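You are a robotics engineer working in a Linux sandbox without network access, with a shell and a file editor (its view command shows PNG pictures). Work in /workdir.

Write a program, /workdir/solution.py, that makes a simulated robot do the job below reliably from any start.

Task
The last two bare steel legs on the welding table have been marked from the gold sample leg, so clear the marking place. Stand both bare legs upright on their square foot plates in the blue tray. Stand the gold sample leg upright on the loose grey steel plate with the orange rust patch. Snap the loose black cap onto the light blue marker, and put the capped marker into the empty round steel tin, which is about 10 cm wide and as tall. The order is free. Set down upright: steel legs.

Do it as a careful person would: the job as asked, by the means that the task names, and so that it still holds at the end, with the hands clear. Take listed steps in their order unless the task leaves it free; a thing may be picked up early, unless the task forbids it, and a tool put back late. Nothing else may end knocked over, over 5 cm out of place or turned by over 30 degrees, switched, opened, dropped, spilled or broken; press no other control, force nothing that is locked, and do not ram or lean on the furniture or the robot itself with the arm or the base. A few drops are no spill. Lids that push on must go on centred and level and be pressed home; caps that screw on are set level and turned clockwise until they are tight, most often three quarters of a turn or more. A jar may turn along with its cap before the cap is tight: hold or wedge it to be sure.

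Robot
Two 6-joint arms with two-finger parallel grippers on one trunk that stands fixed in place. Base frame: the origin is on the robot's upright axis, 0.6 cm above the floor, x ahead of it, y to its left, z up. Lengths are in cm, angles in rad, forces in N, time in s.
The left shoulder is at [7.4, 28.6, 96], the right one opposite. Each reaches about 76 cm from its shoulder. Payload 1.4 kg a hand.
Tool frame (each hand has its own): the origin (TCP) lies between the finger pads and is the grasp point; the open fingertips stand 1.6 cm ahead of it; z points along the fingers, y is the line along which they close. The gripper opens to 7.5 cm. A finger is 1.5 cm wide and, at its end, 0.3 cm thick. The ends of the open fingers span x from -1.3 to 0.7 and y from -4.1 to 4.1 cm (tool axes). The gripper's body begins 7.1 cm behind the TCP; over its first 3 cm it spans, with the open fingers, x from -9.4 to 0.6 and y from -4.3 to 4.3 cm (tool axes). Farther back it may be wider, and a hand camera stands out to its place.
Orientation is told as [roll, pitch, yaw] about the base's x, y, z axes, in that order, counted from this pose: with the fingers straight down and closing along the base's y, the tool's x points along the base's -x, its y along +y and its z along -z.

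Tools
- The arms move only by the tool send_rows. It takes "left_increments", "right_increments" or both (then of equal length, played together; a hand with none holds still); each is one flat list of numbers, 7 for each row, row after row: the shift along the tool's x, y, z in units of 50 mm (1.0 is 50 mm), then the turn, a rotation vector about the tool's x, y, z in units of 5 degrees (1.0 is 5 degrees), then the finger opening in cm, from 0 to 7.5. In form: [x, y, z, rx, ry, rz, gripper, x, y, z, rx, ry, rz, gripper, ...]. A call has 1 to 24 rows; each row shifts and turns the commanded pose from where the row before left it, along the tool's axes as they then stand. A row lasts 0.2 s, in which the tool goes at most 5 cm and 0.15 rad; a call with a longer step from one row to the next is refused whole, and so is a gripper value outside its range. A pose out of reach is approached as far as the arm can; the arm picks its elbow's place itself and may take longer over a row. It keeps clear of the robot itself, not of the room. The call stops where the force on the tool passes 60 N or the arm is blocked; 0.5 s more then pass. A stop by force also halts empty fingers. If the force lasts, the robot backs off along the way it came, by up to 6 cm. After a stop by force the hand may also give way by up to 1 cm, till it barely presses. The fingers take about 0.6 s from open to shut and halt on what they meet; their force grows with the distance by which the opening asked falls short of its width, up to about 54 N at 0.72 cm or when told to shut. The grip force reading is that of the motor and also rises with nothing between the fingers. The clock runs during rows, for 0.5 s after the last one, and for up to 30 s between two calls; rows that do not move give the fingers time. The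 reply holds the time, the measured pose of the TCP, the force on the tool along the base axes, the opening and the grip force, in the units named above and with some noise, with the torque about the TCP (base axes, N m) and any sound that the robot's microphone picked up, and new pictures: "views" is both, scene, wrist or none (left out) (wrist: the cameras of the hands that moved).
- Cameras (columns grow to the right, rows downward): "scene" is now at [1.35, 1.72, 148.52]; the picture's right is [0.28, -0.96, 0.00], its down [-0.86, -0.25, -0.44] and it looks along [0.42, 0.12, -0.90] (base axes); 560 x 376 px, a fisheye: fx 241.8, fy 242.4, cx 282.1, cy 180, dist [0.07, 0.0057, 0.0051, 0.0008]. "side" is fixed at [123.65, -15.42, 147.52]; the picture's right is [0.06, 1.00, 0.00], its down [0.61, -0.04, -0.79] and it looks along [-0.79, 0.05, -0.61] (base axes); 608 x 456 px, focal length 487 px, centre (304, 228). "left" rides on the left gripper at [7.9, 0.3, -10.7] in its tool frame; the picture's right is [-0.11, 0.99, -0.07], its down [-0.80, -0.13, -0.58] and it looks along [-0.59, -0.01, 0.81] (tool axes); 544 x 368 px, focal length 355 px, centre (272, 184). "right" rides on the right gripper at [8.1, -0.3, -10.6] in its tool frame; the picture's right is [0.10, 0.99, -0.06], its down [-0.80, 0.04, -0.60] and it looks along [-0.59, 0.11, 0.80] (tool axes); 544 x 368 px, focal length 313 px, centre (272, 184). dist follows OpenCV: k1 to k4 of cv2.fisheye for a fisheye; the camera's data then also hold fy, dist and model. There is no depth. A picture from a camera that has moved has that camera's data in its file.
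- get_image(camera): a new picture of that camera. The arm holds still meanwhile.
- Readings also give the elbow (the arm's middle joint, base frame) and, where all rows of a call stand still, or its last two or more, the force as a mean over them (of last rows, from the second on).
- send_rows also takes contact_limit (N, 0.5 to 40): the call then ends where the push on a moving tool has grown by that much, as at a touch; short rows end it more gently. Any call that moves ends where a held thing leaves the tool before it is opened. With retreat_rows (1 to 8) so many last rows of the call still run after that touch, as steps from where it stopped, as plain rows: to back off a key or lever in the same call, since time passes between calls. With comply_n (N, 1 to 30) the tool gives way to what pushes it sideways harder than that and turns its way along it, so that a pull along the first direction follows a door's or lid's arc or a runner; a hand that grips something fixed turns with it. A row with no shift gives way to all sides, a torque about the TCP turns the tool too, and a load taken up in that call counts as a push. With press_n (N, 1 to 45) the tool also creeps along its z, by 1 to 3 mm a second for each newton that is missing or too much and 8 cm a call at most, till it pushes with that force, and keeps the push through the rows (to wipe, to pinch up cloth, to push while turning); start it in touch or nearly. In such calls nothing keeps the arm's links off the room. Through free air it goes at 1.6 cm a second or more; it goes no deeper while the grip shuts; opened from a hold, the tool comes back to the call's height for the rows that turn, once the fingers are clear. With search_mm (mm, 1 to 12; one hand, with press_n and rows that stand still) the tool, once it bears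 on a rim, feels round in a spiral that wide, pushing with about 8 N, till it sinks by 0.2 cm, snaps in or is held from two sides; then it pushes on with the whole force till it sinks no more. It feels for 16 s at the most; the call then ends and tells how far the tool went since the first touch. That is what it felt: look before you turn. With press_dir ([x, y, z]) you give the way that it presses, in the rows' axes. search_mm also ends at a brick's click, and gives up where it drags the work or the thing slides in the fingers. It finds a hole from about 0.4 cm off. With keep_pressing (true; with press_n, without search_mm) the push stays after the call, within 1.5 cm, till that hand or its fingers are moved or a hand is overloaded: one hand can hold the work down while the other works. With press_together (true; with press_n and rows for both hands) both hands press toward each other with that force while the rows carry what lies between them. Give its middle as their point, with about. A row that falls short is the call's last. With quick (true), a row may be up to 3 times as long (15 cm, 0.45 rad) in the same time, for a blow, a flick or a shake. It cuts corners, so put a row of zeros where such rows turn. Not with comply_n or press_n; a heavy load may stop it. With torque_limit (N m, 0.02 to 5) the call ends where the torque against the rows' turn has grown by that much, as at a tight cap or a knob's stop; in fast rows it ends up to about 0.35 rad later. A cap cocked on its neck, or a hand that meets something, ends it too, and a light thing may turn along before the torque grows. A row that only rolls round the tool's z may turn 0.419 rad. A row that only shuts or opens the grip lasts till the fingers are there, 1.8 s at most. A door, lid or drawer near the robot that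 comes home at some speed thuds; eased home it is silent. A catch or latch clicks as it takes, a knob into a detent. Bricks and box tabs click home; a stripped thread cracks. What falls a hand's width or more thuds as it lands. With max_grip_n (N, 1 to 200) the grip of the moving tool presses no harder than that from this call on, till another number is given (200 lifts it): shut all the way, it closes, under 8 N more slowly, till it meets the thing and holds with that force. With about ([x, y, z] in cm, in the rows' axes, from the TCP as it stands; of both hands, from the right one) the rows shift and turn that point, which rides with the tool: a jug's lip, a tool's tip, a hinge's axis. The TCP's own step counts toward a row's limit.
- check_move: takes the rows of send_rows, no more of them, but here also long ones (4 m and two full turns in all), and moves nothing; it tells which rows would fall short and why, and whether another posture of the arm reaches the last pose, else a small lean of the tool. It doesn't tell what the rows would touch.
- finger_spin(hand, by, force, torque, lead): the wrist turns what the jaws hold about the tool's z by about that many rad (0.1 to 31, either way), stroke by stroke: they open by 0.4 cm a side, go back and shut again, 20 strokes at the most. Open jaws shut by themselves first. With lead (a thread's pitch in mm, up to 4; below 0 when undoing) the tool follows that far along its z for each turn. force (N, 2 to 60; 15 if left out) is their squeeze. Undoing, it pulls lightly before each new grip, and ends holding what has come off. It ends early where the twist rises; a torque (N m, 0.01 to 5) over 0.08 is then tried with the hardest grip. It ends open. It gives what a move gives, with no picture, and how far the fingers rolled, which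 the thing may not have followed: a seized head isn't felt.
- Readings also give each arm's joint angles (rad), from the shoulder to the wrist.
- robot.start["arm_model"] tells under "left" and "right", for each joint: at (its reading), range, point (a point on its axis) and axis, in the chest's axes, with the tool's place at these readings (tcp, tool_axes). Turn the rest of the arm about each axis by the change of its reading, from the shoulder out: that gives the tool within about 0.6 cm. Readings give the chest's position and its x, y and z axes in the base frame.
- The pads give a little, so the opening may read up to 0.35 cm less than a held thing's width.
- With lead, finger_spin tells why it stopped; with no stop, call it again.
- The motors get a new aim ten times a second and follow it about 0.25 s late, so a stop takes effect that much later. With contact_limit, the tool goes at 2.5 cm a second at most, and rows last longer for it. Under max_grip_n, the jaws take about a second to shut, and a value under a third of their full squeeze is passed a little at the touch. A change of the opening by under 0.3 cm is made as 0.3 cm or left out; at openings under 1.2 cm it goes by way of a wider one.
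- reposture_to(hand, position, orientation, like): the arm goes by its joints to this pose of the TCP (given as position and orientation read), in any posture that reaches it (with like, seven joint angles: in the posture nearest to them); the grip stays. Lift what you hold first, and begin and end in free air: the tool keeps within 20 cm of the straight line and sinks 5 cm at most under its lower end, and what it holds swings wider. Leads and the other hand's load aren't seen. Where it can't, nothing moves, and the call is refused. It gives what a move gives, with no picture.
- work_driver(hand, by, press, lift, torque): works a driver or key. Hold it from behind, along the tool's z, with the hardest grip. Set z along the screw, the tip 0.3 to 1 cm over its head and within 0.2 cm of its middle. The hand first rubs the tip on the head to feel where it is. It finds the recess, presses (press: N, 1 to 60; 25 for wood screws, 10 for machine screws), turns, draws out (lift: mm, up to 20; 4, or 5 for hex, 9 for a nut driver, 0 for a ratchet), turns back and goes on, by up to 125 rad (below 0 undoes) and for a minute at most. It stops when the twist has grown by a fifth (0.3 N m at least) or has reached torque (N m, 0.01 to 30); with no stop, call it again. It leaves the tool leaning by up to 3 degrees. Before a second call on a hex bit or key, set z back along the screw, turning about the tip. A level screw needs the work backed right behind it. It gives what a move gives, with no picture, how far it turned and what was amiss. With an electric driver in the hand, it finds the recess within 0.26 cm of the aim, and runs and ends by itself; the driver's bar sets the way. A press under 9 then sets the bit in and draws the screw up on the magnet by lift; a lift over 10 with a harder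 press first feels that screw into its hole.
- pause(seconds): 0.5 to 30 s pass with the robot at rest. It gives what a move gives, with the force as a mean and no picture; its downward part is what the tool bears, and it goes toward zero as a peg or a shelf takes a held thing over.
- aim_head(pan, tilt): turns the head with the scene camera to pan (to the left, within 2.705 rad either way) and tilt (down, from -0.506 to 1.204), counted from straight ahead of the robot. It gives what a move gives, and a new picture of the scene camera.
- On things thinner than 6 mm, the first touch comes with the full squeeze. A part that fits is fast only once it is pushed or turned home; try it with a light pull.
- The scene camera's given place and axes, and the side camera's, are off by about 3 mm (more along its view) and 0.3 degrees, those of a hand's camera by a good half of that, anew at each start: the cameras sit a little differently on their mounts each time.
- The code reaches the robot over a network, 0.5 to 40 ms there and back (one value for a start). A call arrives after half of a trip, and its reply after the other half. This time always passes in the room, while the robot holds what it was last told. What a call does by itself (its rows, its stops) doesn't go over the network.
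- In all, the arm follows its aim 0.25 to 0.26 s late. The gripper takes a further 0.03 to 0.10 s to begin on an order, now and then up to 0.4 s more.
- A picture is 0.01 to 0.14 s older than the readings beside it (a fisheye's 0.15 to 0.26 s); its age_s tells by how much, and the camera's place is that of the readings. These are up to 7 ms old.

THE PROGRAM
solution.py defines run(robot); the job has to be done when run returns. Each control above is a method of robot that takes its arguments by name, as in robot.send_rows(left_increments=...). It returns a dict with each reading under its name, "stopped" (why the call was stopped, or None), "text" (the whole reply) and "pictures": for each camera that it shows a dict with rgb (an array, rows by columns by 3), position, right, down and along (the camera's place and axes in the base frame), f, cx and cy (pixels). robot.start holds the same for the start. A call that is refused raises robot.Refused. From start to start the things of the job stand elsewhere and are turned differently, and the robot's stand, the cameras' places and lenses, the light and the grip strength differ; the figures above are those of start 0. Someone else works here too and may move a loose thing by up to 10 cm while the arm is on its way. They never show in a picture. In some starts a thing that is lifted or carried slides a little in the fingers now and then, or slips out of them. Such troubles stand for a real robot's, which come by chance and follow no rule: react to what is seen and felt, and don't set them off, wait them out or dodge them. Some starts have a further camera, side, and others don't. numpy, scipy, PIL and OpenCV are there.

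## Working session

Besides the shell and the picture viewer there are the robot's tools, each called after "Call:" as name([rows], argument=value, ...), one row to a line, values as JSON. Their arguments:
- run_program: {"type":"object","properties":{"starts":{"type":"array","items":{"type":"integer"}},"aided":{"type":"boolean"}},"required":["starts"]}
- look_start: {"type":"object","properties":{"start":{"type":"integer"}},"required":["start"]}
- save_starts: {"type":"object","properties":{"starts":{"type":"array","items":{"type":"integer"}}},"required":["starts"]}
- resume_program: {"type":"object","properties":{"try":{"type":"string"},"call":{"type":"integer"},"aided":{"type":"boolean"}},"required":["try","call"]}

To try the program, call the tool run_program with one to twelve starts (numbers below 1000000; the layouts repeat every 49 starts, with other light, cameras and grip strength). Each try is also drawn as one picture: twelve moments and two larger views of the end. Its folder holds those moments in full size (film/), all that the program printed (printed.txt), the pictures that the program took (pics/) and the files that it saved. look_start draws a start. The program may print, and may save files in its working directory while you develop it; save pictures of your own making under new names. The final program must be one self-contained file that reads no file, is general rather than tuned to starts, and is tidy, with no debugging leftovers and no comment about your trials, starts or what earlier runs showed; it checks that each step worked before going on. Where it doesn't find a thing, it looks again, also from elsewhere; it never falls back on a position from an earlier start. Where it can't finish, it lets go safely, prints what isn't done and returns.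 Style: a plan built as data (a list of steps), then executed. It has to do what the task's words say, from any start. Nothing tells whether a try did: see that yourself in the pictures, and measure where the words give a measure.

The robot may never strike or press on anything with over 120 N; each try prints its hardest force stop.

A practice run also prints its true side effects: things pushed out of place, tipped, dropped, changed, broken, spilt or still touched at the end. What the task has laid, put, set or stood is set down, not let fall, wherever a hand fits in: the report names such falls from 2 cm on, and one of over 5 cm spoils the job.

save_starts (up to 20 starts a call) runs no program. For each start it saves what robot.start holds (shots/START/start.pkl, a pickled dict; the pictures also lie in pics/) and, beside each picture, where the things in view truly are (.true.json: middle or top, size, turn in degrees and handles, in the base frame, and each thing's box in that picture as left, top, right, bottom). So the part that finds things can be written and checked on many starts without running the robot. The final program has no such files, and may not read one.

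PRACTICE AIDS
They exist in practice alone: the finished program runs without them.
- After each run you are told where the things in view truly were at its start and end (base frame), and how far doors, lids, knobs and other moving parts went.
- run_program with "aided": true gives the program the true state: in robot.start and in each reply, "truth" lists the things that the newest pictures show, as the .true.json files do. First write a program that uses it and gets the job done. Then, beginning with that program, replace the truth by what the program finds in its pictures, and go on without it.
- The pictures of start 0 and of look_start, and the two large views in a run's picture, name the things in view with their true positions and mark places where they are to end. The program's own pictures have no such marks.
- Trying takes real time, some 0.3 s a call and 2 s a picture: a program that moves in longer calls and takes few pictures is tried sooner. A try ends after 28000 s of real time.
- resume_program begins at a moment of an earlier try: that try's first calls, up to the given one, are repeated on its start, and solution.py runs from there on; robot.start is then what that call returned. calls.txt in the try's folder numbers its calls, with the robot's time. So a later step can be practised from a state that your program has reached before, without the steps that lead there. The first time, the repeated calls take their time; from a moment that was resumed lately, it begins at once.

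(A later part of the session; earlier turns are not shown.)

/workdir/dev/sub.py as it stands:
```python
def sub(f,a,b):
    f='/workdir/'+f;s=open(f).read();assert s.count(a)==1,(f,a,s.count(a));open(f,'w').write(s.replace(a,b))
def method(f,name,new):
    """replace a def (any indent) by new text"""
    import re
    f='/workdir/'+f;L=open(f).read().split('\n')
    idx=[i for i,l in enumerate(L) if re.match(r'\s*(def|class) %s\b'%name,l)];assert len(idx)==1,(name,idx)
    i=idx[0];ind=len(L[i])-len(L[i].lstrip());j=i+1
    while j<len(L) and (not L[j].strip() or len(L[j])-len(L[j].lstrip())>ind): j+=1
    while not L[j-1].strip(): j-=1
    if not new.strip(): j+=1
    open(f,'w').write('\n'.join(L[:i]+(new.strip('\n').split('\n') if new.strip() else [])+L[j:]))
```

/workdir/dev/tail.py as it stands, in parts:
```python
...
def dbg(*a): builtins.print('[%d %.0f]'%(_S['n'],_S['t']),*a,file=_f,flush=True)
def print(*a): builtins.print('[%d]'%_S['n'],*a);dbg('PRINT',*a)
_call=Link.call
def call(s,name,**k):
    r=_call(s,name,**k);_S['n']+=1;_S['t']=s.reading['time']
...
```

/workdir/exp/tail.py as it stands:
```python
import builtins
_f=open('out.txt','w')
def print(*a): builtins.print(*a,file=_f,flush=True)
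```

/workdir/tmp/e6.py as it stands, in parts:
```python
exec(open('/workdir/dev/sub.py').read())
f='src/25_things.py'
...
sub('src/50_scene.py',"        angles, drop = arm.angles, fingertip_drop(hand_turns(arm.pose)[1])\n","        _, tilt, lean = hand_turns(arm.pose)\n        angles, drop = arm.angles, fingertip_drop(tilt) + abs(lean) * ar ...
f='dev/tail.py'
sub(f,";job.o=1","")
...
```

```bash
cd /workdir; python3 - <<'E'
exec(open('/workdir/dev/sub.py').read())
sub('dev/tail.py',"def print(*a): builtins.print('[%d]'%_S['n'],*a);dbg('PRINT',*a)","def print(*a):\n    dbg('PRINT',*a);_S['p']=_S.get('p',0)+1\n    if a[0].startswith(('Not done','All steps')): builtins.print(_S['p']-1,'setbacks;',a[0][:90])")
E
for s in 2 3 4 8 11 13 19; do echo "== $s"; grep "TRUE" runs/017_start$s/out.txt | grep -v after | head -6 | sed 's/  */ /g' | cut -c1-110; done; grep -h "TRUE before" runs/017*/out.txt | awk '{print $8}' | sort -n | uniq -c | tr '\n' ' '
```

```text
== 2
[195 462] TRUE start [39.0, -11.0, 72.8] 90 90 rel [9.84 0.01 0.2 ] dyaw -1 dist 9.84 
[197 468] TRUE slid [41.8, -13.5, 72.8] 90 90 rel [ 8.56 -0.09 0.5 ] dyaw 179 dist 8.57 
[200 474] TRUE before [41.8, -13.5, 72.8] 90 1 rel [-4.86 0.66 10.7 ] dyaw -141 dist 11.77 
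[263 591] TRUE start [41.8, -13.5, 72.8] 90 90 rel [ 9.48 -0.05 0.3 ] dyaw 0 dist 9.48 
[265 596] TRUE slid [44.3, -15.9, 72.8] 90 90 rel [7.78 0.01 0.4 ] dyaw -1 dist 7.79 
[268 603] TRUE before [48.5, -18.9, 72.8] 90 0 rel [-0.32 1.24 10.1 ] dyaw -45 dist 10.18 
== 3
[208 472] TRUE start [51.9, -14.2, 73.6] 90 90 rel [ 9.88 -0.45 0.3 ] dyaw -1 dist 9.89 
[210 478] TRUE slid [53.4, -16.8, 73.6] 90 90 rel [ 7.78 -0.2 0. ] dyaw 1 dist 7.78 
[213 484] TRUE before [56.5, -20.1, 73.6] 90 0 rel [-1.62 0.55 10.8 ] dyaw -101 dist 10.93 
[343 706] TRUE start [50.8, -14.0, 73.6] 90 90 rel [ 9.52 -0.47 0.1 ] dyaw -1 dist 9.53 
[345 712] TRUE slid [52.6, -16.6, 73.6] 90 90 rel [7.75 0.03 0.3 ] dyaw 0 dist 7.76 
[348 718] TRUE before [56.1, -21.3, 73.6] 90 0 rel [-0.16 0.65 10.4 ] dyaw -105 dist 10.42 
== 4
[231 563] TRUE start [52.7, -12.1, 73.7] 90 90 rel [ 9.8 -0.47 0. ] dyaw 0 dist 9.81 
[233 569] TRUE slid [51.7, -9.9, 73.6] 90 89 rel [ 7.75 -0.41 0.1 ] dyaw -5 dist 7.76 
[236 576] TRUE before [49.9, -5.2, 73.7] 90 0 rel [-0.9 0.45 11. ] dyaw -61 dist 11.05 
[333 735] TRUE start [46.5, -3.9, 73.6] 90 89 rel [10.22 0.01 0.3 ] dyaw -3 dist 10.22 
[335 740] TRUE slid [45.9, -2.7, 73.6] 90 89 rel [6.63 0.01 0.1 ] dyaw -4 dist 6.63 
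[338 746] TRUE before [43.4, 3.3, 73.7] 90 2 rel [-0.21 -0.34 10.3 ] dyaw -41 dist 10.31 
== 8
[209 454] TRUE start [46.1, 7.1, 72.0] 90 90 rel [10.07 0.01 0.2 ] dyaw 1 dist 10.07 
[211 459] TRUE slid [45.5, 4.4, 72.1] 89 90 rel [-7.62 -0.69 0.3 ] dyaw -175 dist 7.66 
[214 466] TRUE before [43.9, -0.9, 72.0] 90 0 rel [ 0.32 -1.07 9.8 ] dyaw 63 dist 9.86 
[267 560] TRUE start [43.9, -0.9, 72.0] 90 90 rel [-9.84 -0.3 0.1 ] dyaw 179 dist 9.84 
[269 566] TRUE slid [43.2, -1.9, 72.0] 90 89 rel [-6.22 -0.02 0.1 ] dyaw 179 dist 6.22 
[272 572] TRUE before [39.7, -9.1, 72.0] 90 0 rel [-0.42 -0.74 9.5 ] dyaw 69 dist 9.54 
== 11
[208 468] TRUE start [31.6, -44.7, 72.6] 90 90 rel [ 9.82 -0.19 0.2 ] dyaw 0 dist 9.83 
[210 473] TRUE slid [30.5, -47.4, 72.6] 90 90 rel [ 7.72 -0.17 0.3 ] dyaw -2 dist 7.73 
[213 480] TRUE before [29.4, -51.9, 72.6] 90 1 rel [-0.71 0.87 10.4 ] dyaw -111 dist 10.46 
[270 591] TRUE start [29.4, -51.9, 72.6] 90 90 rel [ 9.81 -0.16 0.1 ] dyaw 0 dist 9.81 
[272 597] TRUE slid [28.5, -53.4, 72.6] 89 90 rel [ 6.62 -0.33 0.2 ] dyaw -4 dist 6.63 
[275 603] TRUE before [25.5, -59.6, 72.6] 90 1 rel [ 0.32 1.03 10. ] dyaw -114 dist 10.06 
== 13
[348 869] TRUE start [41.0, -3.7, 73.5] 90 91 rel [9.33 0.18 0.5 ] dyaw 3 dist 9.35 
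[350 875] TRUE slid [42.4, -2.2, 73.5] 90 90 rel [6.58 0.02 0.1 ] dyaw 1 dist 6.58 
[353 881] TRUE before [47.3, 2.0, 73.5] 90 1 rel [-0.11 -1.06 10.1 ] dyaw -44 dist 10.16 
[456 1078] TRUE start [40.9, -4.0, 73.5] 90 91 rel [ 9.26 -0.21 0.4 ] dyaw 4 dist 9.27 
[458 1083] TRUE slid [45.1, -6.0, 73.5] 90 91 rel [8.63 0.02 0.6 ] dyaw 7 dist 8.65 
[461 1089] TRUE before [45.1, -6.0, 73.5] 90 1 rel [-3.76 0.33 10.7 ] dyaw -167 dist 11.35 
== 19
[271 624] TRUE start [43.5, -11.6, 72.0] 90 90 rel [ 9.98 -0.23 0.2 ] dyaw 0 dist 9.98 
[273 630] TRUE slid [42.4, -10.3, 72.0] 90 90 rel [ 6.7 -0.03 0.1 ] dyaw 1 dist 6.70 
[276 636] TRUE before [38.3, -4.6, 72.1] 90 0 rel [ 0.01 -0.92 10.7 ] dyaw -43 dist 10.74 
[412 903] TRUE start [40.4, -11.5, 72.1] 90 90 rel [9.82 0.19 0.2 ] dyaw 0 dist 9.83 
[414 909] TRUE slid [39.7, -9.7, 72.1] 90 90 rel [ 6.83 -0.05 0.1 ] dyaw -1 dist 6.84 
[417 915] TRUE before [37.4, -3.3, 72.1] 90 1 rel [ 0.34 -0.94 10.2 ] dyaw -23 dist 10.25 
      7 1       1 3       1 7       1 9       1 11       1 13       1 15       1 17       1 20       1 76     129 90       1 178       2 179 
```

```bash
cd /workdir && ls runs | grep -v "^010\|^006\|^013\|^017" | tr '\n' ' '; grep -l "itself\|other arm\|other hand" runs/00*/printed.txt runs/00*/calls.txt runs/00*/out.txt 2>/dev/null; grep -h "TRUE slid" runs/017*/out.txt | sed 's/.*rel \[//;s/\].*dist//' | awk '{printf "%.1f\n",$4}' | sort -n | uniq -c | tr -s ' \n' ' '; echo; grep -h -B1 "TRUE before" <(grep -h TRUE runs/017*/out.txt) | awk '/slid/{s=$NF} /before/{if($8!=90) print s,$8,$9,$NF}' | tr '\n' ';'
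```

```text
004_start0 005_start3 005_start4 007_start3 007_start8 008_start3 008_start8 009_start6 009_start7 011_start0 011_start7 012_start3 014_start0 014_start10 014_start12 014_start2 014_start9 015_start0 016_start4 runs/007_start3/printed.txt
runs/007_start8/printed.txt
 2 4.8 1 4.9 1 5.0 3 5.1 1 5.3 2 5.4 8 5.5 2 5.6 2 5.8 2 6.0 3 6.1 7 6.2 3 6.3 3 6.4 7 6.5 7 6.6 3 6.7 3 6.8 4 6.9 2 7.1 3 7.2 3 7.4 4 7.5 1 7.6 27 7.7 23 7.8 1 7.9 2 8.0 2 8.1 1 8.3 10 8.6 4 8.7 1 10.2 
7.74 15 3 6.42;7.75 3 2 5.70;5.52 179 179 5.50;7.23 13 2 6.10;6.91 9 1 5.64;5.48 1 1 5.50;5.51 1 1 5.50;6.48 17 2 6.75;6.46 76 2 9.86;7.75 20 5 6.83;5.95 179 179 5.60;5.85 7 2 5.63;5.48 1 1 5.50;5.46 1 1 5.50;5.47 178 178 5.50;5.41 1 1 5.50;5.48 1 1 5.50;5.41 1 1 5.50;6.20 11 3 6.26;
```

```bash
cd /workdir && grep "itself\|other arm\|other hand" -B2 runs/007_start3/printed.txt | cut -c1-260 | head -8; grep -n "def run" -A200 runs/007_start3/solution.py | grep -i "hand_pose\|pose(" | cut -c1-200| head -8; for s in 5 8 12; do grep -A9 "TRUE before.*\] [0-9]\{1\} \|TRUE before.*\] [12][0-9] " runs/017_start$s/out.txt | grep -v "pic\|> " | head -9 | sed 's/  */ /g' | cut -c1-150; done
```

```text
6 right t 123.9 at [39.7  -4.64 82.95] err [-0.14 -1.09 -0.39] [-17.  -3.  14.  13.  -7.  -2.] F [-0.8, -11.6, -0.7] gap 1.17
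    marker [40.1, -0.8, 81.2] y-12.0 t92 | marker cap [39.8, 7.0, 81.9] y135.0 t82
STOP stopped in row 3 (left hand): the arm was blocked (hand on the other arm); the commanded pose is now the measured one
--
18 right t 128.8 at [39.8  -4.61 82.99] err [-0.04 -1.06 -0.35] [-25.  -1.  15.   9.  11. -11.] F [-2.5, -11.2, 0.2] gap 1.17
    marker [40.2, -0.8, 81.4] y-9.0 t91 | marker cap [39.7, 6.4, 81.7] y148.0 t82
STOP stopped in row 3 (left hand): the arm was blocked (hand on the other arm); the commanded pose is now the measured one
[239 521] TRUE before [48.0, -27.2, 78.8] 20 5 rel [ 0.78 -1.56 6.6 ] dyaw -179 dist 6.83 
[241 523] press -4 [ 46.74 -26.52 86.14] [-0.16 0.03 -0.03] [ -1. -4. 11. -11. 1. -8.] [-0.3, 0.1, 4.8] 1.55
[242 524] press -8 [ 46.93 -26.62 85.92] [ 0.02 -0.06 -0.22] [ -0. 3. -4. -4. -10. -12.] [0.0, 0.1, 7.7] 1.55
[243 526] press -12 [ 47.08 -26.64 85.67] [ 0.17 -0.08 -0.25] [ 0. 0. 3. -38. -6. -17.] [1.5, -2.3, 10.9] 1.55
[244 528] press -16 [ 47.43 -26.73 85.36] [ 0.53 -0.17 -0.31] [ 2. 7. -15. -36. -12. -18.] [3.0, -1.5, 13.2] 1.55
[245 529] press -20 [ 47.05 -26.45 84.71] [ 0.15 0.11 -0.65] [ 6. 5. 1. -45. -20. -25.] [1.1, 1.1, 17.8] 1.52
[246 531] press -24 [ 47.18 -26.28 84.11] [ 0.27 0.28 -0.6 ] [ 11. 2. 4. -64. -18. -24.] [2.3, 2.3, 21.2] 1.52
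[247 532] press -28 [ 47.14 -25.74 83.69] [ 0.23 0.82 -0.42] [ 24. 2. -3. -50. -16. -33.] [1.6, 3.4, 26.7] 1.52
--
[1374 2566] TRUE before [52.9, 48.5, 77.6] 11 3 rel [0.42 0.74 6.2 ] dyaw 8 dist 6.26 
[1376 2568] press -4 [52.73 48.16 84.3 ] [-0.35 0.66 -0.46] [16. 16. -6. -4. -8. 27.] [-3.4, -3.7, 5.9] 1.55
[1377 2569] press -8 [52.73 48.2 84.07] [-0.35 0.69 -0.22] [16. 7. -2. -3. -2. 22.] [-1.5, -3.1, 8.6] 1.55
[1378 2571] press -12 [52.76 48.18 83.94] [-0.32 0.67 -0.13] [15. 3. 3. -8. -2. 17.] [-1.0, -0.5, 13.3] 1.55
[1379 2572] press -16 [52.71 48.24 83.78] [-0.37 0.73 -0.16] [17. 8. -7. 8. -3. 23.] [-1.2, -3.2, 17.6] 1.55
[1380 2574] press -20 [52.81 48.26 83.68] [-0.27 0.75 -0.1 ] [ 16. 11. -15. 13. -6. 17.] [-2.1, -3.0, 21.9] 1.55
[1381 2575] press -24 [52.82 48.12 83.43] [-0.26 0.61 -0.25] [13. 7. -2. -3. -1. 9.] [-0.6, -2.3, 26.6] 1.55
[1382 2577] press -28 [52.89 48.12 82.9 ] [-0.19 0.61 -0.53] [12. 15. -7. -6. 1. 5.] [1.7, 0.5, 29.8] 1.55
[441 1232] TRUE before [51.2, 52.0, 78.1] 13 2 rel [ 0.09 -1.07 6. ] dyaw -141 dist 6.10 
[443 1234] press -4 [49.61 52.08 84.3 ] [ 0.03 -0.11 -0.25] [-2. -3. -1. 10. 23. 13.] [-2.1, -3.5, 5.3] 1.45
[444 1235] press -8 [49.7 52.28 83.81] [ 0.12 0.09 -0.49] [ -1. -2. 2. -15. 33. 3.] [-1.1, -2.3, 7.2] 1.45
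[445 1237] press -12 [49.77 52.58 83.6 ] [ 0.2 0.39 -0.21] [ 2. -3. -17. 14. 38. 15.] [1.2, 4.5, 9.9] 1.45
[446 1238] press -16 [49.74 52.36 83.3 ] [ 0.17 0.17 -0.3 ] [-0. -5. -5. -2. 37. 15.] [-0.4, -1.7, 15.1] 1.45
[447 1240] press -20 [50.07 51.7 82.82] [ 0.5 -0.49 -0.49] [-16. -4. -3. -15. 43. 25.] [0.4, -3.0, 18.1] 1.45
[448 1241] press -24 [50.26 51.49 82.41] [ 0.69 -0.7 -0.41] [-22. -3. -9. -10. 42. 30.] [2.1, -1.4, 22.6] 1.45
[449 1243] press -28 [50.61 50.67 81.66] [ 1.04 -1.52 -0.75] [-40. 1. -4. -24. 48. 30.] [4.0, -4.5, 26.1] 1.45
--
```

```bash
cd /workdir && tail -42 runs/007_start3/solution.py | cut -c1-230; grep -n "STOP" -B3 runs/007_start3/printed.txt | head -5 | cut -c1-150;  grep -n "STOP" -B3 runs/007_start8/printed.txt | head -5 | cut -c1-150; grep -h "HEARD.*snap" -B1 runs/017*/out.txt | cut -c1-60 | tr '\n' ' '; grep -h "STOP.*blocked" -B1 runs/017*/out.txt | grep press | cut -c1-30 | tr '\n' ' '
```

```text
def goto(b,h,G,z,**k):
    P=Space(b.kin[h],solids(b,h),z,b.grip[h]).route(b.want(h),G,2)
    if P is None: raise Exception('no route')
    b.drive(h,P[1:],**k)
def park(b,h,az):
    K=b.kin[h];return hand_pose(K.base+[27*np.cos(az),27*np.sin(az),5],az,.25)
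def pick(b,h,n,x,tilt,z):
    M=b.thing(n);c=apply(M,[(x,0,0)])[0];c[2]=z+.7
    G=hand_pose(c,yaw_of(M),tilt)@frame((0,0,-1.0))
    b.grip[h]=4;goto(b,h,shifted(G,5*UP),z);b.show(h,'above');b.settle(h);b.show(h,'settled')
    b.line(h,shifted(G,-.5*UP),.8);b.show(h,'down')
    b.line(h,shifted(G,(b.pose(h)[2,3]-G[2,3])*UP));b.fingers(h,0);b.show(h,'shut');b.tell(n)
    b.line(h,shifted(G,4*UP),views='wrist');b.show(h,'up');b.tell(n)
def put(b,h,n,M,route=None):
    G=M@inv(b.thing(n))@b.pose(h)
    if route: goto(b,h,G,route)
    else: b.line(h,G,1)
    b.settle(h);b.tell(n)
def run(robot):
    b=Bot(robot)
    try: go(b)
    finally: b.save()
def go(b):
    z=b.truth['marker']['centre'][2]-.65
    goto(b,'left',park(b,'left',.5),z)
    pick(b,'right','marker',-4,.6,z);m=b.thing('marker')[:3,3];c=b.thing('marker cap')[:3,3]
    mid=np.array([40,c[1]-2,z+9])
    put(b,'right','marker',flat(*(mid+(0,-22,0)),np.pi/2),z)
    pick(b,'left','marker cap',-.3,.6,z)
    put(b,'left','marker cap',flat(*(mid+(0,2.3,0)),-np.pi/2),z)
    for i in range(2): put(b,'left','marker cap',flat(*(mid+(0,2.3,0)),-np.pi/2))
    for i in range(3): put(b,'right','marker',flat(*(mid+(0,-7.3,0)),np.pi/2))
    for cam in ('left','right','scene'): b.call('get_image',camera=cam)
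    for i in range(9):
        b.line('right',shifted(b.want('right'),(0,.5,0)),.2);b.show('right','in');b.tell('marker','marker cap')
    for F in [3,6,9,12,15,18,22,26,30,0,-3,-6,-9,-12,-16,0]:
        for h,sg in(('left',-1),('right',1)): b.bias[h]=torques(b.kin[h],b.goal[h],(0,0,1.),(0,sg*F,0))/STIFF
        b.raw({h:np.linspace(b.kin[h].angles(b.cmd[h])-b.bias[h],b.goal[h],9 if F==0 else 4) for h in SIDES})
        for h in SIDES: b.show(h,F)
        b.tell('marker','marker cap')
        if F==0:
            for cam in ('left','right','scene'): b.call('get_image',camera=cam)
43-6 left t 123.9 at [38.84  6.89 82.51] err [-0.18  0.82 -0.23] [ 13.  -2.   8.  17.   7. -32.] F [-4.0, 13.1, -1.1] gap 1.45
44-6 right t 123.9 at [39.7  -4.64 82.95] err [-0.14 -1.09 -0.39] [-17.  -3.  14.  13.  -7.  -2.] F [-0.8, -11.6, -0.7] gap 1.17
45-    marker [40.1, -0.8, 81.2] y-12.0 t92 | marker cap [39.8, 7.0, 81.9] y135.0 t82
46:STOP stopped in row 3 (left hand): the arm was blocked (hand on the other arm); the commanded pose is now the measured one
--
52-15 left t 126.5 at [39.66  2.61 80.85] err [-0.17  0.47 -0.14] [ 2. -2.  3. 17.  7. 18.] F [-1.5, 18.5, -0.2] gap 1.44
53-15 right t 126.5 at [39.97 -8.88 81.91] err [0.09 0.01 0.15] [ -0.  -6.   4.  -2.   2. -24.] F [-2.6, -16.1, -0.7] gap 1.18
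54-    marker [40.1, -5.6, 80.0] y-8.0 t91 | marker cap [39.9, 1.3, 80.0] y147.0 t86
55:STOP stopped in row 3 (left hand): the arm was blocked (arm near the other arm); the commanded pose is now the measured one
[1268 2386]     press -16 [ 43.54 -22.62  83.82] [ 0.16 -0.5 [1269 2388] HEARD snap -- [557 1435]     press -20 [46.55 52.11 83.39] [-0.15  0.1  -0 [558 1437] HEARD snap -- [831 1696]     press -16 [ 50.88 -23.17  84.24] [-0.07  0.16 [832 1698] HEARD snap 
```

```bash
cd /workdir && python3 -c "import mujoco" 2>&1 | tail -1; python3 - <<'E'
import re,glob,numpy as np
R=[]
for f in sorted(glob.glob('runs/017*/out.txt')):
    for l in open(f):
        m=re.search(r'TRUE (\w+) .* rel \[(.*)\] dyaw (\S+) dist (\S+)',l)
        if not m: continue
        v=np.array(m[2].split(),float);v[:2]*=np.sign(v[0])
        if m[1]=='start': s=v
        if m[1]=='slid' and s[0]>9: R.append((*s,*v,(int(m[3])+90)%180-90,int(f.split('start')[1].split('/')[0])))
R=np.array(R);print(len(R),'start y sd %.2f x sd %.2f'%(R[:,1].std(),R[:,0].std()),np.unique(R[:,2].round(1),return_counts=True))
for lo,hi in ((-1,.05),(.05,.15),(.15,.25),(.25,.35),(.35,.55),(.55,9)):
    k=(R[:,5]>lo)&(R[:,5]<hi);print(lo,hi,' '.join('%.1f/%.1f'%(r[3],abs(r[1])) for r in R[k][np.argsort(abs(R[k,1]))]))
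print({int(s):round(R[R[:,7]==s,5].mean(),2) for s in set(R[:,7])})
E
grep -h -B3 "STOP.*blocked" runs/017_start5/out.txt runs/017_start8/out.txt | cut -c1-140 | tail -4;  grep -m1 -B4 "PRINT.*blocked" runs/017_start5/out.txt | cut -c1-160; grep -h "press -" runs/017_start5/out.txt | awk '{print $4}' | sort -n | uniq -c | tr -s ' \n' ' '
```

```text
133 start y sd 0.37 x sd 0.56 (array([0. , 0.1, 0.2, 0.3, 0.4, 0.5, 0.6, 0.8, 0.9, 1.2, 1.4, 1.6, 2. ]), array([ 4, 37, 44, 28,  3,  5,  5,  2,  1,  1,  1,  1,  1]))
-1 0.05 7.8/0.3 7.8/0.5 5.2/0.8
0.05 0.15 6.3/0.0 6.4/0.0 6.6/0.0 6.5/0.0 7.1/0.0 6.6/0.0 6.6/0.0 7.4/0.0 6.5/0.0 6.5/0.0 7.1/0.0 7.5/0.0 7.7/0.0 6.5/0.0 6.5/0.0 6.2/0.0 7.8/0.0 6.4/0.1 6.9/0.1 6.8/0.1 6.2/0.1 6.7/0.1 6.3/0.1 6.2/0.1 7.8/0.1 7.8/0.1 6.6/0.1 7.5/0.1 7.4/0.1 6.9/0.1 6.5/0.1 6.1/0.1 6.7/0.2 6.5/0.2 6.1/0.2 6.2/0.2 6.6/0.2 6.8/0.2 6.4/0.2 6.9/0.2 6.7/0.2 7.8/0.2 6.1/0.2 7.6/0.2 7.4/0.2 6.2/0.3 6.3/0.3 7.8/0.3 6.2/0.4 7.2/0.4 7.8/0.5 6.2/0.5 7.7/0.7
0.15 0.25 7.8/0.0 7.7/0.0 7.7/0.0 7.8/0.0 7.8/0.0 7.8/0.0 7.8/0.1 7.7/0.1 7.5/0.1 7.8/0.1 7.7/0.1 7.7/0.1 7.7/0.1 7.7/0.1 7.7/0.1 6.6/0.2 7.7/0.2 8.7/0.2 6.9/0.2 7.7/0.3 7.8/0.3 7.1/0.4 8.6/0.5 7.5/0.9 5.6/1.0 7.7/1.1 5.9/1.3
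0.25 0.35 7.6/0.0 7.7/0.0 7.7/0.0 7.7/0.0 7.7/0.0 8.0/0.1 7.8/0.1 7.7/0.1 7.7/0.1 7.7/0.1 8.0/0.1 7.9/0.1 7.7/0.1 8.1/0.2 7.7/0.2 7.8/0.2 7.7/0.2 7.7/0.2 7.7/0.2 7.8/0.2 7.7/0.3 8.6/0.4 8.6/0.5 7.8/0.5 10.1/1.5
0.35 0.55 8.3/0.0 8.6/0.0 7.8/0.1 8.5/0.1 8.6/0.1 8.1/0.1 7.7/0.1 8.6/0.2 8.6/0.4 8.6/0.5
0.55 9 8.6/0.1 8.6/0.2 7.7/0.2 8.6/0.3 5.1/0.4 6.5/0.4 5.5/0.4 5.0/0.5 4.9/0.5 5.4/0.6 4.6/0.8 4.6/0.9 4.8/0.9 4.6/1.0 4.8/1.0
{0: np.float64(0.25), 2: np.float64(0.26), 3: np.float64(0.22), 4: np.float64(0.15), 5: np.float64(0.2), 8: np.float64(0.13), 10: np.float64(0.1), 11: np.float64(0.28), 12: np.float64(0.15), 13: np.float64(0.28), 14: np.float64(0.1), 19: np.float64(0.83)}
chest axes: [[1.0, -0.0001, 0.0001], [0.0001, 1.0, -0.0001], [-0.0001, 0.0001, 1.0]]
head pan, tilt: [0.0, 0.948]
stops so far: 1
stopped in row 5 (right hand): the arm was blocked; the commanded pose is now the measured one
[249 534] PRINT snap the cap onto the marker: the right arm was stopped: stopped in row 5 (right hand): the arm was blocked; the commanded pose is now the measu
 1 -52 1 -48 1 -44 2 -40 5 -36 5 -32 6 -28 6 -24 7 -20 7 -16 7 -12 7 -8 9 -4 
```

```bash
cd /workdir && wc -l src/* dev/*.py && cat src/00_head* src/10_geometry* src/20_space*
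```

```text
    16 src/00_head.py
   178 src/10_geometry.py
   189 src/20_space.py
   187 src/25_things.py
   151 src/30_view.py
    59 src/35_estimate.py
   174 src/40_arm.py
   297 src/50_scene.py
   168 src/60_plan.py
   267 src/70_look.py
   168 src/80_job.py
    83 dev/cal.py
    35 dev/cal2.py
    37 dev/geo.py
    33 dev/load.py
    16 dev/replay.py
    15 dev/stat.py
    12 dev/sub.py
    19 dev/t_cap.py
    24 dev/t_cap2.py
    37 dev/t_check.py
    33 dev/t_find.py
    26 dev/t_fric.py
    29 dev/t_hfind.py
    42 dev/t_plan.py
    14 dev/t_stat.py
    13 dev/t_tin.py
   123 dev/tail.py
     9 dev/truth.py
    18 dev/viz.py
    25 dev/x_hold.py
    26 dev/zoom.py
  2523 total
"""Clear the marking place: legs into the tray and onto the plate, capped marker into the tin."""

from contextlib import suppress
from dataclasses import dataclass, replace
from functools import cached_property

import cv2
import numpy as np
from numpy.linalg import inv, norm
from scipy import ndimage
from scipy.spatial import ConvexHull
from scipy.spatial.transform import Rotation

SIDES = ("left", "right")
UP = np.array([0.0, 0.0, 1.0])
FINGERS_DOWN = np.diag([-1.0, 1.0, -1.0])


# ---------------------------------------------------------------- geometry

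def turn(vector):
    """Rotation matrix of a rotation vector."""
    vector = np.array(vector, float)
    return Rotation.from_rotvec(vector.reshape(-1, 3)).as_matrix().reshape(vector.shape + (3,))


def turn_vector(rotation):
    return Rotation.from_matrix(rotation).as_rotvec()


def frame(place, rotation=np.eye(3)):
    """A 4 x 4 pose. Like most functions here, it also takes stacks."""
    pose = np.zeros(np.broadcast_shapes(np.shape(place)[:-1], rotation.shape[:-2]) + (4, 4))
    pose[..., :3, :3], pose[..., :3, 3], pose[..., 3, 3] = rotation, place, 1
    return pose


def flat(x, y, z, yaw):
    x, y, z, yaw = np.broadcast_arrays(x, y, z, yaw)
    return frame(np.stack([x, y, z], -1), turn(yaw[..., None] * UP))


def nudge(twist):
    return frame(twist[..., :3], turn(twist[..., 3:]))


def yaw_of(pose):
    return np.arctan2(pose[..., 1, 0], pose[..., 0, 0])


def shifted(pose, shift):
    """The pose moved along the base axes."""
    return frame(pose[..., :3, 3] + shift, pose[..., :3, :3])


def apply(pose, points):
    """Points (n, 3) carried by one pose or by a stack of poses."""
    return np.asarray(points) @ np.swapaxes(pose[..., :3, :3], -1, -2) + pose[..., None, :3, 3]


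def unit(vectors):
    return vectors / np.maximum(norm(vectors, axis=-1, keepdims=True), 1e-9)


def dot(a, b):
    return (a * b).sum(-1)


def wrap(angle, period=2 * np.pi):
    return (angle + period / 2) % period - period / 2


def apart(a, b):
    """Distance and angle between two poses."""
    return norm(a[:3, 3] - b[:3, 3]), norm(turn_vector(a[:3, :3].T @ b[:3, :3]))


def blend(a, b, part):
    """The pose that lies this part of the way from a to b."""
    vector = turn_vector(a[:3, :3].T @ b[:3, :3])
    return frame(a[:3, 3] + part * (b[:3, 3] - a[:3, 3]), a[:3, :3] @ turn(part * vector))


def straight(a, b, step):
    """Poses after a, up to b, at most step cm (and step / 30 rad) apart."""
    distance, angle = apart(a, b)
    count = int(max(distance, 30 * angle) / step) + 1
    return np.array([blend(a, b, (i + 1) / count) for i in range(count)])


def grid(*axes):
    return np.stack(np.meshgrid(*axes, indexing="ij"), -1).reshape(-1, len(axes))


def span(reach, step):
    return step * np.arange(-round(reach / step), round(reach / step) + 1)


def pinch(margin, least, enough):
    """The cost of a margin: 0 if it is enough, rising to 3 at the least, and infinite below that."""
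    return np.where(margin > least, 3 * np.clip((enough - margin) / (enough - least), 0, 1) ** 2, np.inf)


def hand_pose(place, heading, tilt=0.0, lean=0.0):
    """Fingers down, then tilted toward the heading and leant to its left."""
    turns = np.stack(np.broadcast_arrays(heading, lean, np.negative(tilt)), -1)
    return frame(place, Rotation.from_euler("ZXY", turns).as_matrix() @ FINGERS_DOWN)


def hand_turns(pose):
    """Heading, tilt and lean of a tool pose."""
    heading, lean, tilt = Rotation.from_matrix(pose[..., :3, :3] @ FINGERS_DOWN).as_euler("ZXY").T
    return heading, -tilt, lean


def read_pose(reading, side):
    rotation = Rotation.from_euler("xyz", reading[side + "_orientation"]).as_matrix()
    return frame(reading[side + "_position"], rotation @ FINGERS_DOWN)


class Kinematics:
    """Closed-form kinematics of an arm. Its angles are azimuth, shoulder, elbow,
    wrist pitch, wrist swing and roll; the methods also take stacks."""

    def __init__(self, start, side):
        model = start["arm_model"][side]
        real = norm(model["axis"], axis=1) > 0.5
        axes, points = np.array(model["axis"])[real], np.array(model["point"])[real]
        points = points + start["chest position"]
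        tool = frame(np.add(model["tcp"], start["chest position"]),
                     Rotation.from_matrix(np.transpose(model["tool_axes"])).as_matrix())
        wrist = points[5] + dot(points[4] - points[5], axes[5]) * axes[5]
        self.base = np.array([*points[0, :2], points[1, 2]])
        self.offset = norm(points[1] - self.base)
        self.upper, self.fore = norm(np.diff(points[1:4], axis=0), axis=1)
        self.neck = norm(wrist - points[3])
        self.wrist = apply(inv(tool), [wrist])[0]
        now = self.angles(tool)
        across = np.array([-np.sin(now[0]), np.cos(now[0]), 0])
        own_axes = [UP, across, across, across, np.cross(wrist - points[3], across), tool[:3, 2]]
        travel = (np.array(model["range"]) - np.array(model["at"])[:, None])[real]
        self.limits = np.sort(now[:, None] + np.sign(dot(axes, own_axes))[:, None] * travel)
        self.limits[2, 0] = 0.15

    def angles(self, pose):
        """Angles for a tool pose; out of reach, the elbow's angle is 0."""
        along = pose[..., :3, 2]
        wrist = pose[..., :3, :3] @ self.wrist + pose[..., :3, 3] - self.base
        azimuth = np.arctan2(wrist[..., 1], wrist[..., 0])
        out = unit(wrist * (1, 1, 0))
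        across = np.cross(UP, out)
        neck = unit(along - dot(along, across)[..., None] * across)
        hinge = np.cross(neck, across)
        roll = np.arctan2(-dot(hinge, pose[..., :3, 1]), dot(hinge, pose[..., :3, 0]))
        chord = wrist - self.neck * neck - self.offset * out
        cosine = (dot(chord, chord) - self.upper ** 2 - self.fore ** 2) / (2 * self.upper * self.fore)
        elbow = np.arccos(np.clip(cosine, -1, 1))
        shoulder = (np.arctan2(dot(chord, out), chord[..., 2])
                    - np.arctan2(self.fore * np.sin(elbow), self.upper + self.fore * np.cos(elbow)))
        pitch = wrap(np.arctan2(dot(neck, out), neck[..., 2]) - shoulder - elbow)
        swing = np.arcsin(np.clip(dot(along, across), -1, 1))
        return np.stack([azimuth, shoulder, elbow, pitch, swing, wrap(roll + np.pi)], -1)

    def chain(self, angles):
        """Shoulder, elbow, pitch joint and wrist points, the swing axis and the tool pose."""
        azimuth, shoulder, elbow, pitch, swing, roll = np.moveaxis(np.asarray(angles), -1, 0)[..., None]
        out = np.concatenate([np.cos(azimuth), np.sin(azimuth), 0 * azimuth], -1)
        across = np.cross(UP, out)
        points, slope = [self.base + self.offset * out], 0
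        for length, bend in ((self.upper, shoulder), (self.fore, elbow), (self.neck, pitch)):
            slope = slope + bend
            link = np.sin(slope) * out + np.cos(slope) * UP
            points.append(points[-1] + length * link)
        hinge = np.cross(link, across)
        z = np.cos(swing) * link + np.sin(swing) * across
        x = -np.cos(roll) * hinge - np.sin(roll) * np.cross(z, hinge)
        axes = np.stack([x, np.cross(z, x), z], -1)
        return points, hinge, frame(points[-1] - axes @ self.wrist, axes)

    def pose(self, angles):
        return self.chain(angles)[2]

    def margin(self, angles):
        """How far the tightest joint is from its limit; below 0 the pose can't be had."""
        return np.minimum(angles - self.limits[:, 0], self.limits[:, 1] - angles).min(-1)

    def torques(self, angles, point, force):
        """Joint torques (N cm) that put out a force at a point of the tool."""
        (shoulder, elbow, pitch, wrist), hinge, pose = self.chain(angles)
        place = pose[..., :3, :3] @ point + pose[..., :3, 3]
        across = np.cross(UP, unit(shoulder - self.base))
        joints = ((self.base, UP), (shoulder, across), (elbow, across), (pitch, across),
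                  (wrist, hinge), (wrist, pose[..., :3, 2]))
        return np.stack([dot(axis, np.cross(place - pivot, force)) for pivot, axis in joints], -1)


# ---------------------------------------------------------------- shapes and free space

AMPLE = 6.0


@dataclass
class Solid:
    """A box, with its upright corners rounded; with a wall, a tube open at both ends."""
    pose: np.ndarray
    half: np.ndarray
    corner: float = 0.0
    wall: float = 0.0

    def at(self, pose):
        return Solid(pose @ self.pose, self.half, self.corner, self.wall)

    def distance(self, points):
        beyond = abs((points - self.pose[:3, 3]) @ self.pose[:3, :3]) - self.half
        around = corner_distance(beyond[..., 0] + self.corner, beyond[..., 1] + self.corner) - self.corner
        if self.wall:
            around = abs(around + self.wall / 2) - self.wall / 2
        return corner_distance(around, beyond[..., 2])

    def hides(self, points, eye):
        """Whether the box lies between the eye and each point."""
        origin = (eye - self.pose[:3, 3]) @ self.pose[:3, :3]
        rays = (points - eye) @ self.pose[:3, :3] + 1e-9
        low, high = (0.03 - self.half - origin) / rays, (self.half - 0.03 - origin) / rays
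        enter, leave = np.minimum(low, high).max(-1), np.maximum(low, high).min(-1)
        return (enter < leave) & (enter < 1) & (leave > 0)


def corner_distance(a, b):
    return np.hypot(np.maximum(a, 0), np.maximum(b, 0)) + np.minimum(np.maximum(a, b), 0)


def block(low, high, corner=0.0, wall=0.0):
    return Solid(frame(np.add(low, high) / 2), np.subtract(high, low) / 2, corner, wall)


def beads(a, b, count):
    """A row of balls (x, y, z, radius) from a to b."""
    return np.linspace(a, b, count)


def clearance(balls, solids, floor=-np.inf):
    """Least gap between each set of balls and the solids or the floor, up to AMPLE."""
    centres, radii = balls[..., :3], balls[..., 3]
    middles = centres.mean(1)
    sizes = (norm(centres - middles[:, None], axis=-1) + radii).max(1)
    gaps = np.minimum((centres[..., 2] - radii - floor).min(1), AMPLE)
    for solid in solids:
        near = solid.distance(middles) - sizes < gaps
        gaps[near] = np.minimum(gaps[near], (solid.distance(centres[near]) - radii[near]).min(1))
    return gaps


def carried(pose, balls):
    centres = apply(pose, balls[:, :3])
    return np.concatenate([centres, np.broadcast_to(balls[:, 3:], centres.shape[:-1] + (1,))], -1)


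SHELF = block((-10, -42.5, 77), (16.3, 42.5, 85.8))
TRUNK = [SHELF, block((-7, -3, 85), (-1, 3, 160), 3),
         block((2, 26, 85), (10, 34, 100), 4), block((2, -34, 85), (10, -26, 100), 4)]
FINGER_BALLS = np.array([
    (-0.2, 0.15, 0.85, 0.75), (-0.6, 0.3, -0.7, 1.3), (-0.4, 0.6, -2.6, 1.3), (-2.5, 0.6, -2.8, 1.4),
    (-0.6, 1.5, -5.2, 1.8), (-3.2, 1.5, -5.0, 1.8), (-5.8, 1.5, -5.6, 1.7), (-8.3, 1.5, -6.3, 1.6)])
PALM_BALLS = np.vstack([
    grid((-7.8, -4.4, -1.0), (-2.8, 0, 2.8), [-8.3], [1.9]),
    beads((-4.4, 0, -11, 3.2), (-4.4, 0, -18, 3.3), 3),
    beads((1, 0, -12, 1.0), (6, 0, -12, 1.0), 3), (8.9, 0, -11.9, 2.1)])


def hand_balls(opening):
    finger = FINGER_BALLS + (0, opening / 2, 0, 0)
    return np.vstack([finger, finger * (1, -1, 1, 1), PALM_BALLS])


def link_balls(kinematics, angles):
    """Balls that cover the arm from the shoulder to the wrist's motor."""
    (shoulder, elbow, pitch, wrist), hinge, _ = kinematics.chain(angles)
    centres = [shoulder + part * (elbow - shoulder) for part in (0.1, 0.3, 0.55, 0.8)]
    centres += [elbow + part * (pitch - elbow) for part in (0, 0.25, 0.5, 0.75, 1)]
    centres = np.stack(centres + [wrist + 6.5 * hinge], -2)
    radii = np.array([4.0, 4.0, 4.0, 4.5, 8.0, 7.5, 6.0, 5.0, 4.6, 4.0])[:, None]
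    return np.concatenate([centres, np.broadcast_to(radii, centres.shape[:-1] + (1,))], -1)


def through(stations, to_poses):
    """Tool poses about 2 cm apart along the stations, given in coordinates that to_poses reads."""
    def at(parts):
        return to_poses(np.transpose([np.interp(parts, range(len(stations)), column) for column in stations.T]))

    parts = np.linspace(0, len(stations) - 1, 17)
    steps = np.diff(at(parts), axis=0)
    lengths = np.cumsum([0, *np.maximum(norm(steps[:, :3, 3], axis=1), 20 * norm(steps[:, :3, :3], axis=(1, 2)))])
    return at(np.interp(np.linspace(0, lengths[-1], int(lengths[-1] / 2) + 2), lengths, parts))


@dataclass
class Space:
    """Where one arm, with this opening and load, may go among the solids and over the floor."""
    kinematics: Kinematics
    offsets: np.ndarray
    solids: list
    floor: float
    opening: float
    load: np.ndarray = None

    def margin(self, angles):
        return self.kinematics.margin(angles - self.offsets * (1, 1, 0, 1, 1, 1))

    def room(self, poses, angles):
        """Clearance of arm, hand and load at each tool pose."""
        parts = [carried(poses, balls) for balls in (hand_balls(self.opening), self.load) if balls is not None]
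        shoulder, elbow = (point[:, None] for point in self.kinematics.chain(angles)[0][:2])
        hand = np.concatenate(parts, 1)
        offsets, upper = hand[..., :3] - shoulder, elbow - shoulder
        along = np.clip(dot(offsets, upper) / dot(upper, upper), 0, 1)[..., None]
        own = (norm(offsets - along * upper, axis=-1) - hand[..., 3] - 3.5).min(1)
        parts.append(link_balls(self.kinematics, angles)[:, 3:])
        return np.min([own] + [clearance(balls, self.solids, self.floor) for balls in parts], 0)

    def strain(self, ways):
        """How awkward each row of tool poses is: 0 at best, infinite where it can't be had."""
        strain = np.zeros(len(ways))
        for poses in np.swapaxes(ways, 0, 1):
            able = np.isfinite(strain)
            strain[able] = np.maximum(strain[able], pinch(self.margin(self.kinematics.angles(poses[able])), 0.05, 0.4))
        able = np.isfinite(strain)
        room = [self.room(poses, self.kinematics.angles(poses)) for poses in np.swapaxes(ways[able], 0, 1)]
        strain[able] += pinch(np.min(room, 0), 0.3, 3.5)
        return strain

    def polar(self, pose):
        """The wrist's reach and azimuth, and the tool's height and turns."""
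        x, y, _ = apply(pose, [self.kinematics.wrist])[0] - self.kinematics.base
        heading, tilt, lean = hand_turns(pose)
        azimuth = np.arctan2(y, x)
        return np.array([np.hypot(x, y), azimuth, pose[2, 3], wrap(heading - azimuth), tilt, lean])

    def from_polar(self, states):
        reach, azimuth, z, heading, tilt, lean = states.T
        x, y, _ = self.kinematics.base
        poses = hand_pose(np.c_[x + reach * np.cos(azimuth), y + reach * np.sin(azimuth), z],
                          heading + azimuth, tilt, lean)
        return shifted(poses, poses[:, :3, :3] @ self.kinematics.wrist * (-1, -1, 0))

    def ways(self, start, goal, level, tries=300):
        """Ways with ever wider detours, round the arm's axis or by its joints. Level ones keep the tilt."""
        styles = [(self.polar, self.from_polar, (8, 0.25, 3, 0.6, 0, 0))] if level else [
            (self.polar, self.from_polar, (8, 0.25, 9, 0.5, 0.4, 0.1)),
            (self.kinematics.angles, self.kinematics.pose, (0.25, 0.25, -0.3, 0.3, 0.3, 0.4))]
        chance = np.random.default_rng(0)
        detours = chance.normal(size=(tries, 3, 6)) * 0.6 + chance.normal(size=(tries, 1, 6)) * 0.8
        detours[..., 2] = abs(detours[..., 2])
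        for detour in detours * np.linspace(0, 1.6, tries)[:, None, None]:
            for to_state, to_poses, spread in styles:
                a, b = to_state(start), to_state(goal)
                yield through(np.vstack([a, a + np.outer((0.12, 0.5, 0.88), b - a) + detour * spread, b]), to_poses)

    def route(self, start, goal, gap, level=False):
        """A short way that keeps this gap, as tool poses, or None."""
        ends = np.array([start, goal])
        slack = min(0.03, self.margin(self.kinematics.angles(ends)).min() - 0.02)
        first, last = self.room(ends, self.kinematics.angles(ends))
        for poses in self.ways(start, goal, level):
            angles = self.kinematics.angles(poses)
            if self.margin(angles).min() < slack or abs(np.diff(angles, axis=0)).max() > 0.35:
                continue
            growth = 0.07 * gap * np.arange(len(poses))
            needed = np.minimum(gap, np.minimum(first + growth, last + growth[::-1]) - 0.4)
            if (self.room(poses, angles) >= needed).all():
                return poses
        return None

    def lowered(self, poses, heights, gap):
        """The way sunk toward these heights wherever that leaves the gap; its end stays."""
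        drops, free = np.zeros(len(poses)), np.arange(len(poses)) < len(poses) - 1
        for drop in np.arange(0.5, 6, 0.5):
            sunk = shifted(poses, -drop * UP)
            angles = self.kinematics.angles(sunk)
            free &= (sunk[:, 2, 3] > heights) & (self.margin(angles) > 0.03) & (self.room(sunk, angles) > gap)
            drops += 0.5 * free
        steps = abs(np.subtract.outer(range(len(poses)), range(len(poses))))
        return shifted(poses, np.outer(-(drops + 1.5 * steps).min(1), UP))
```

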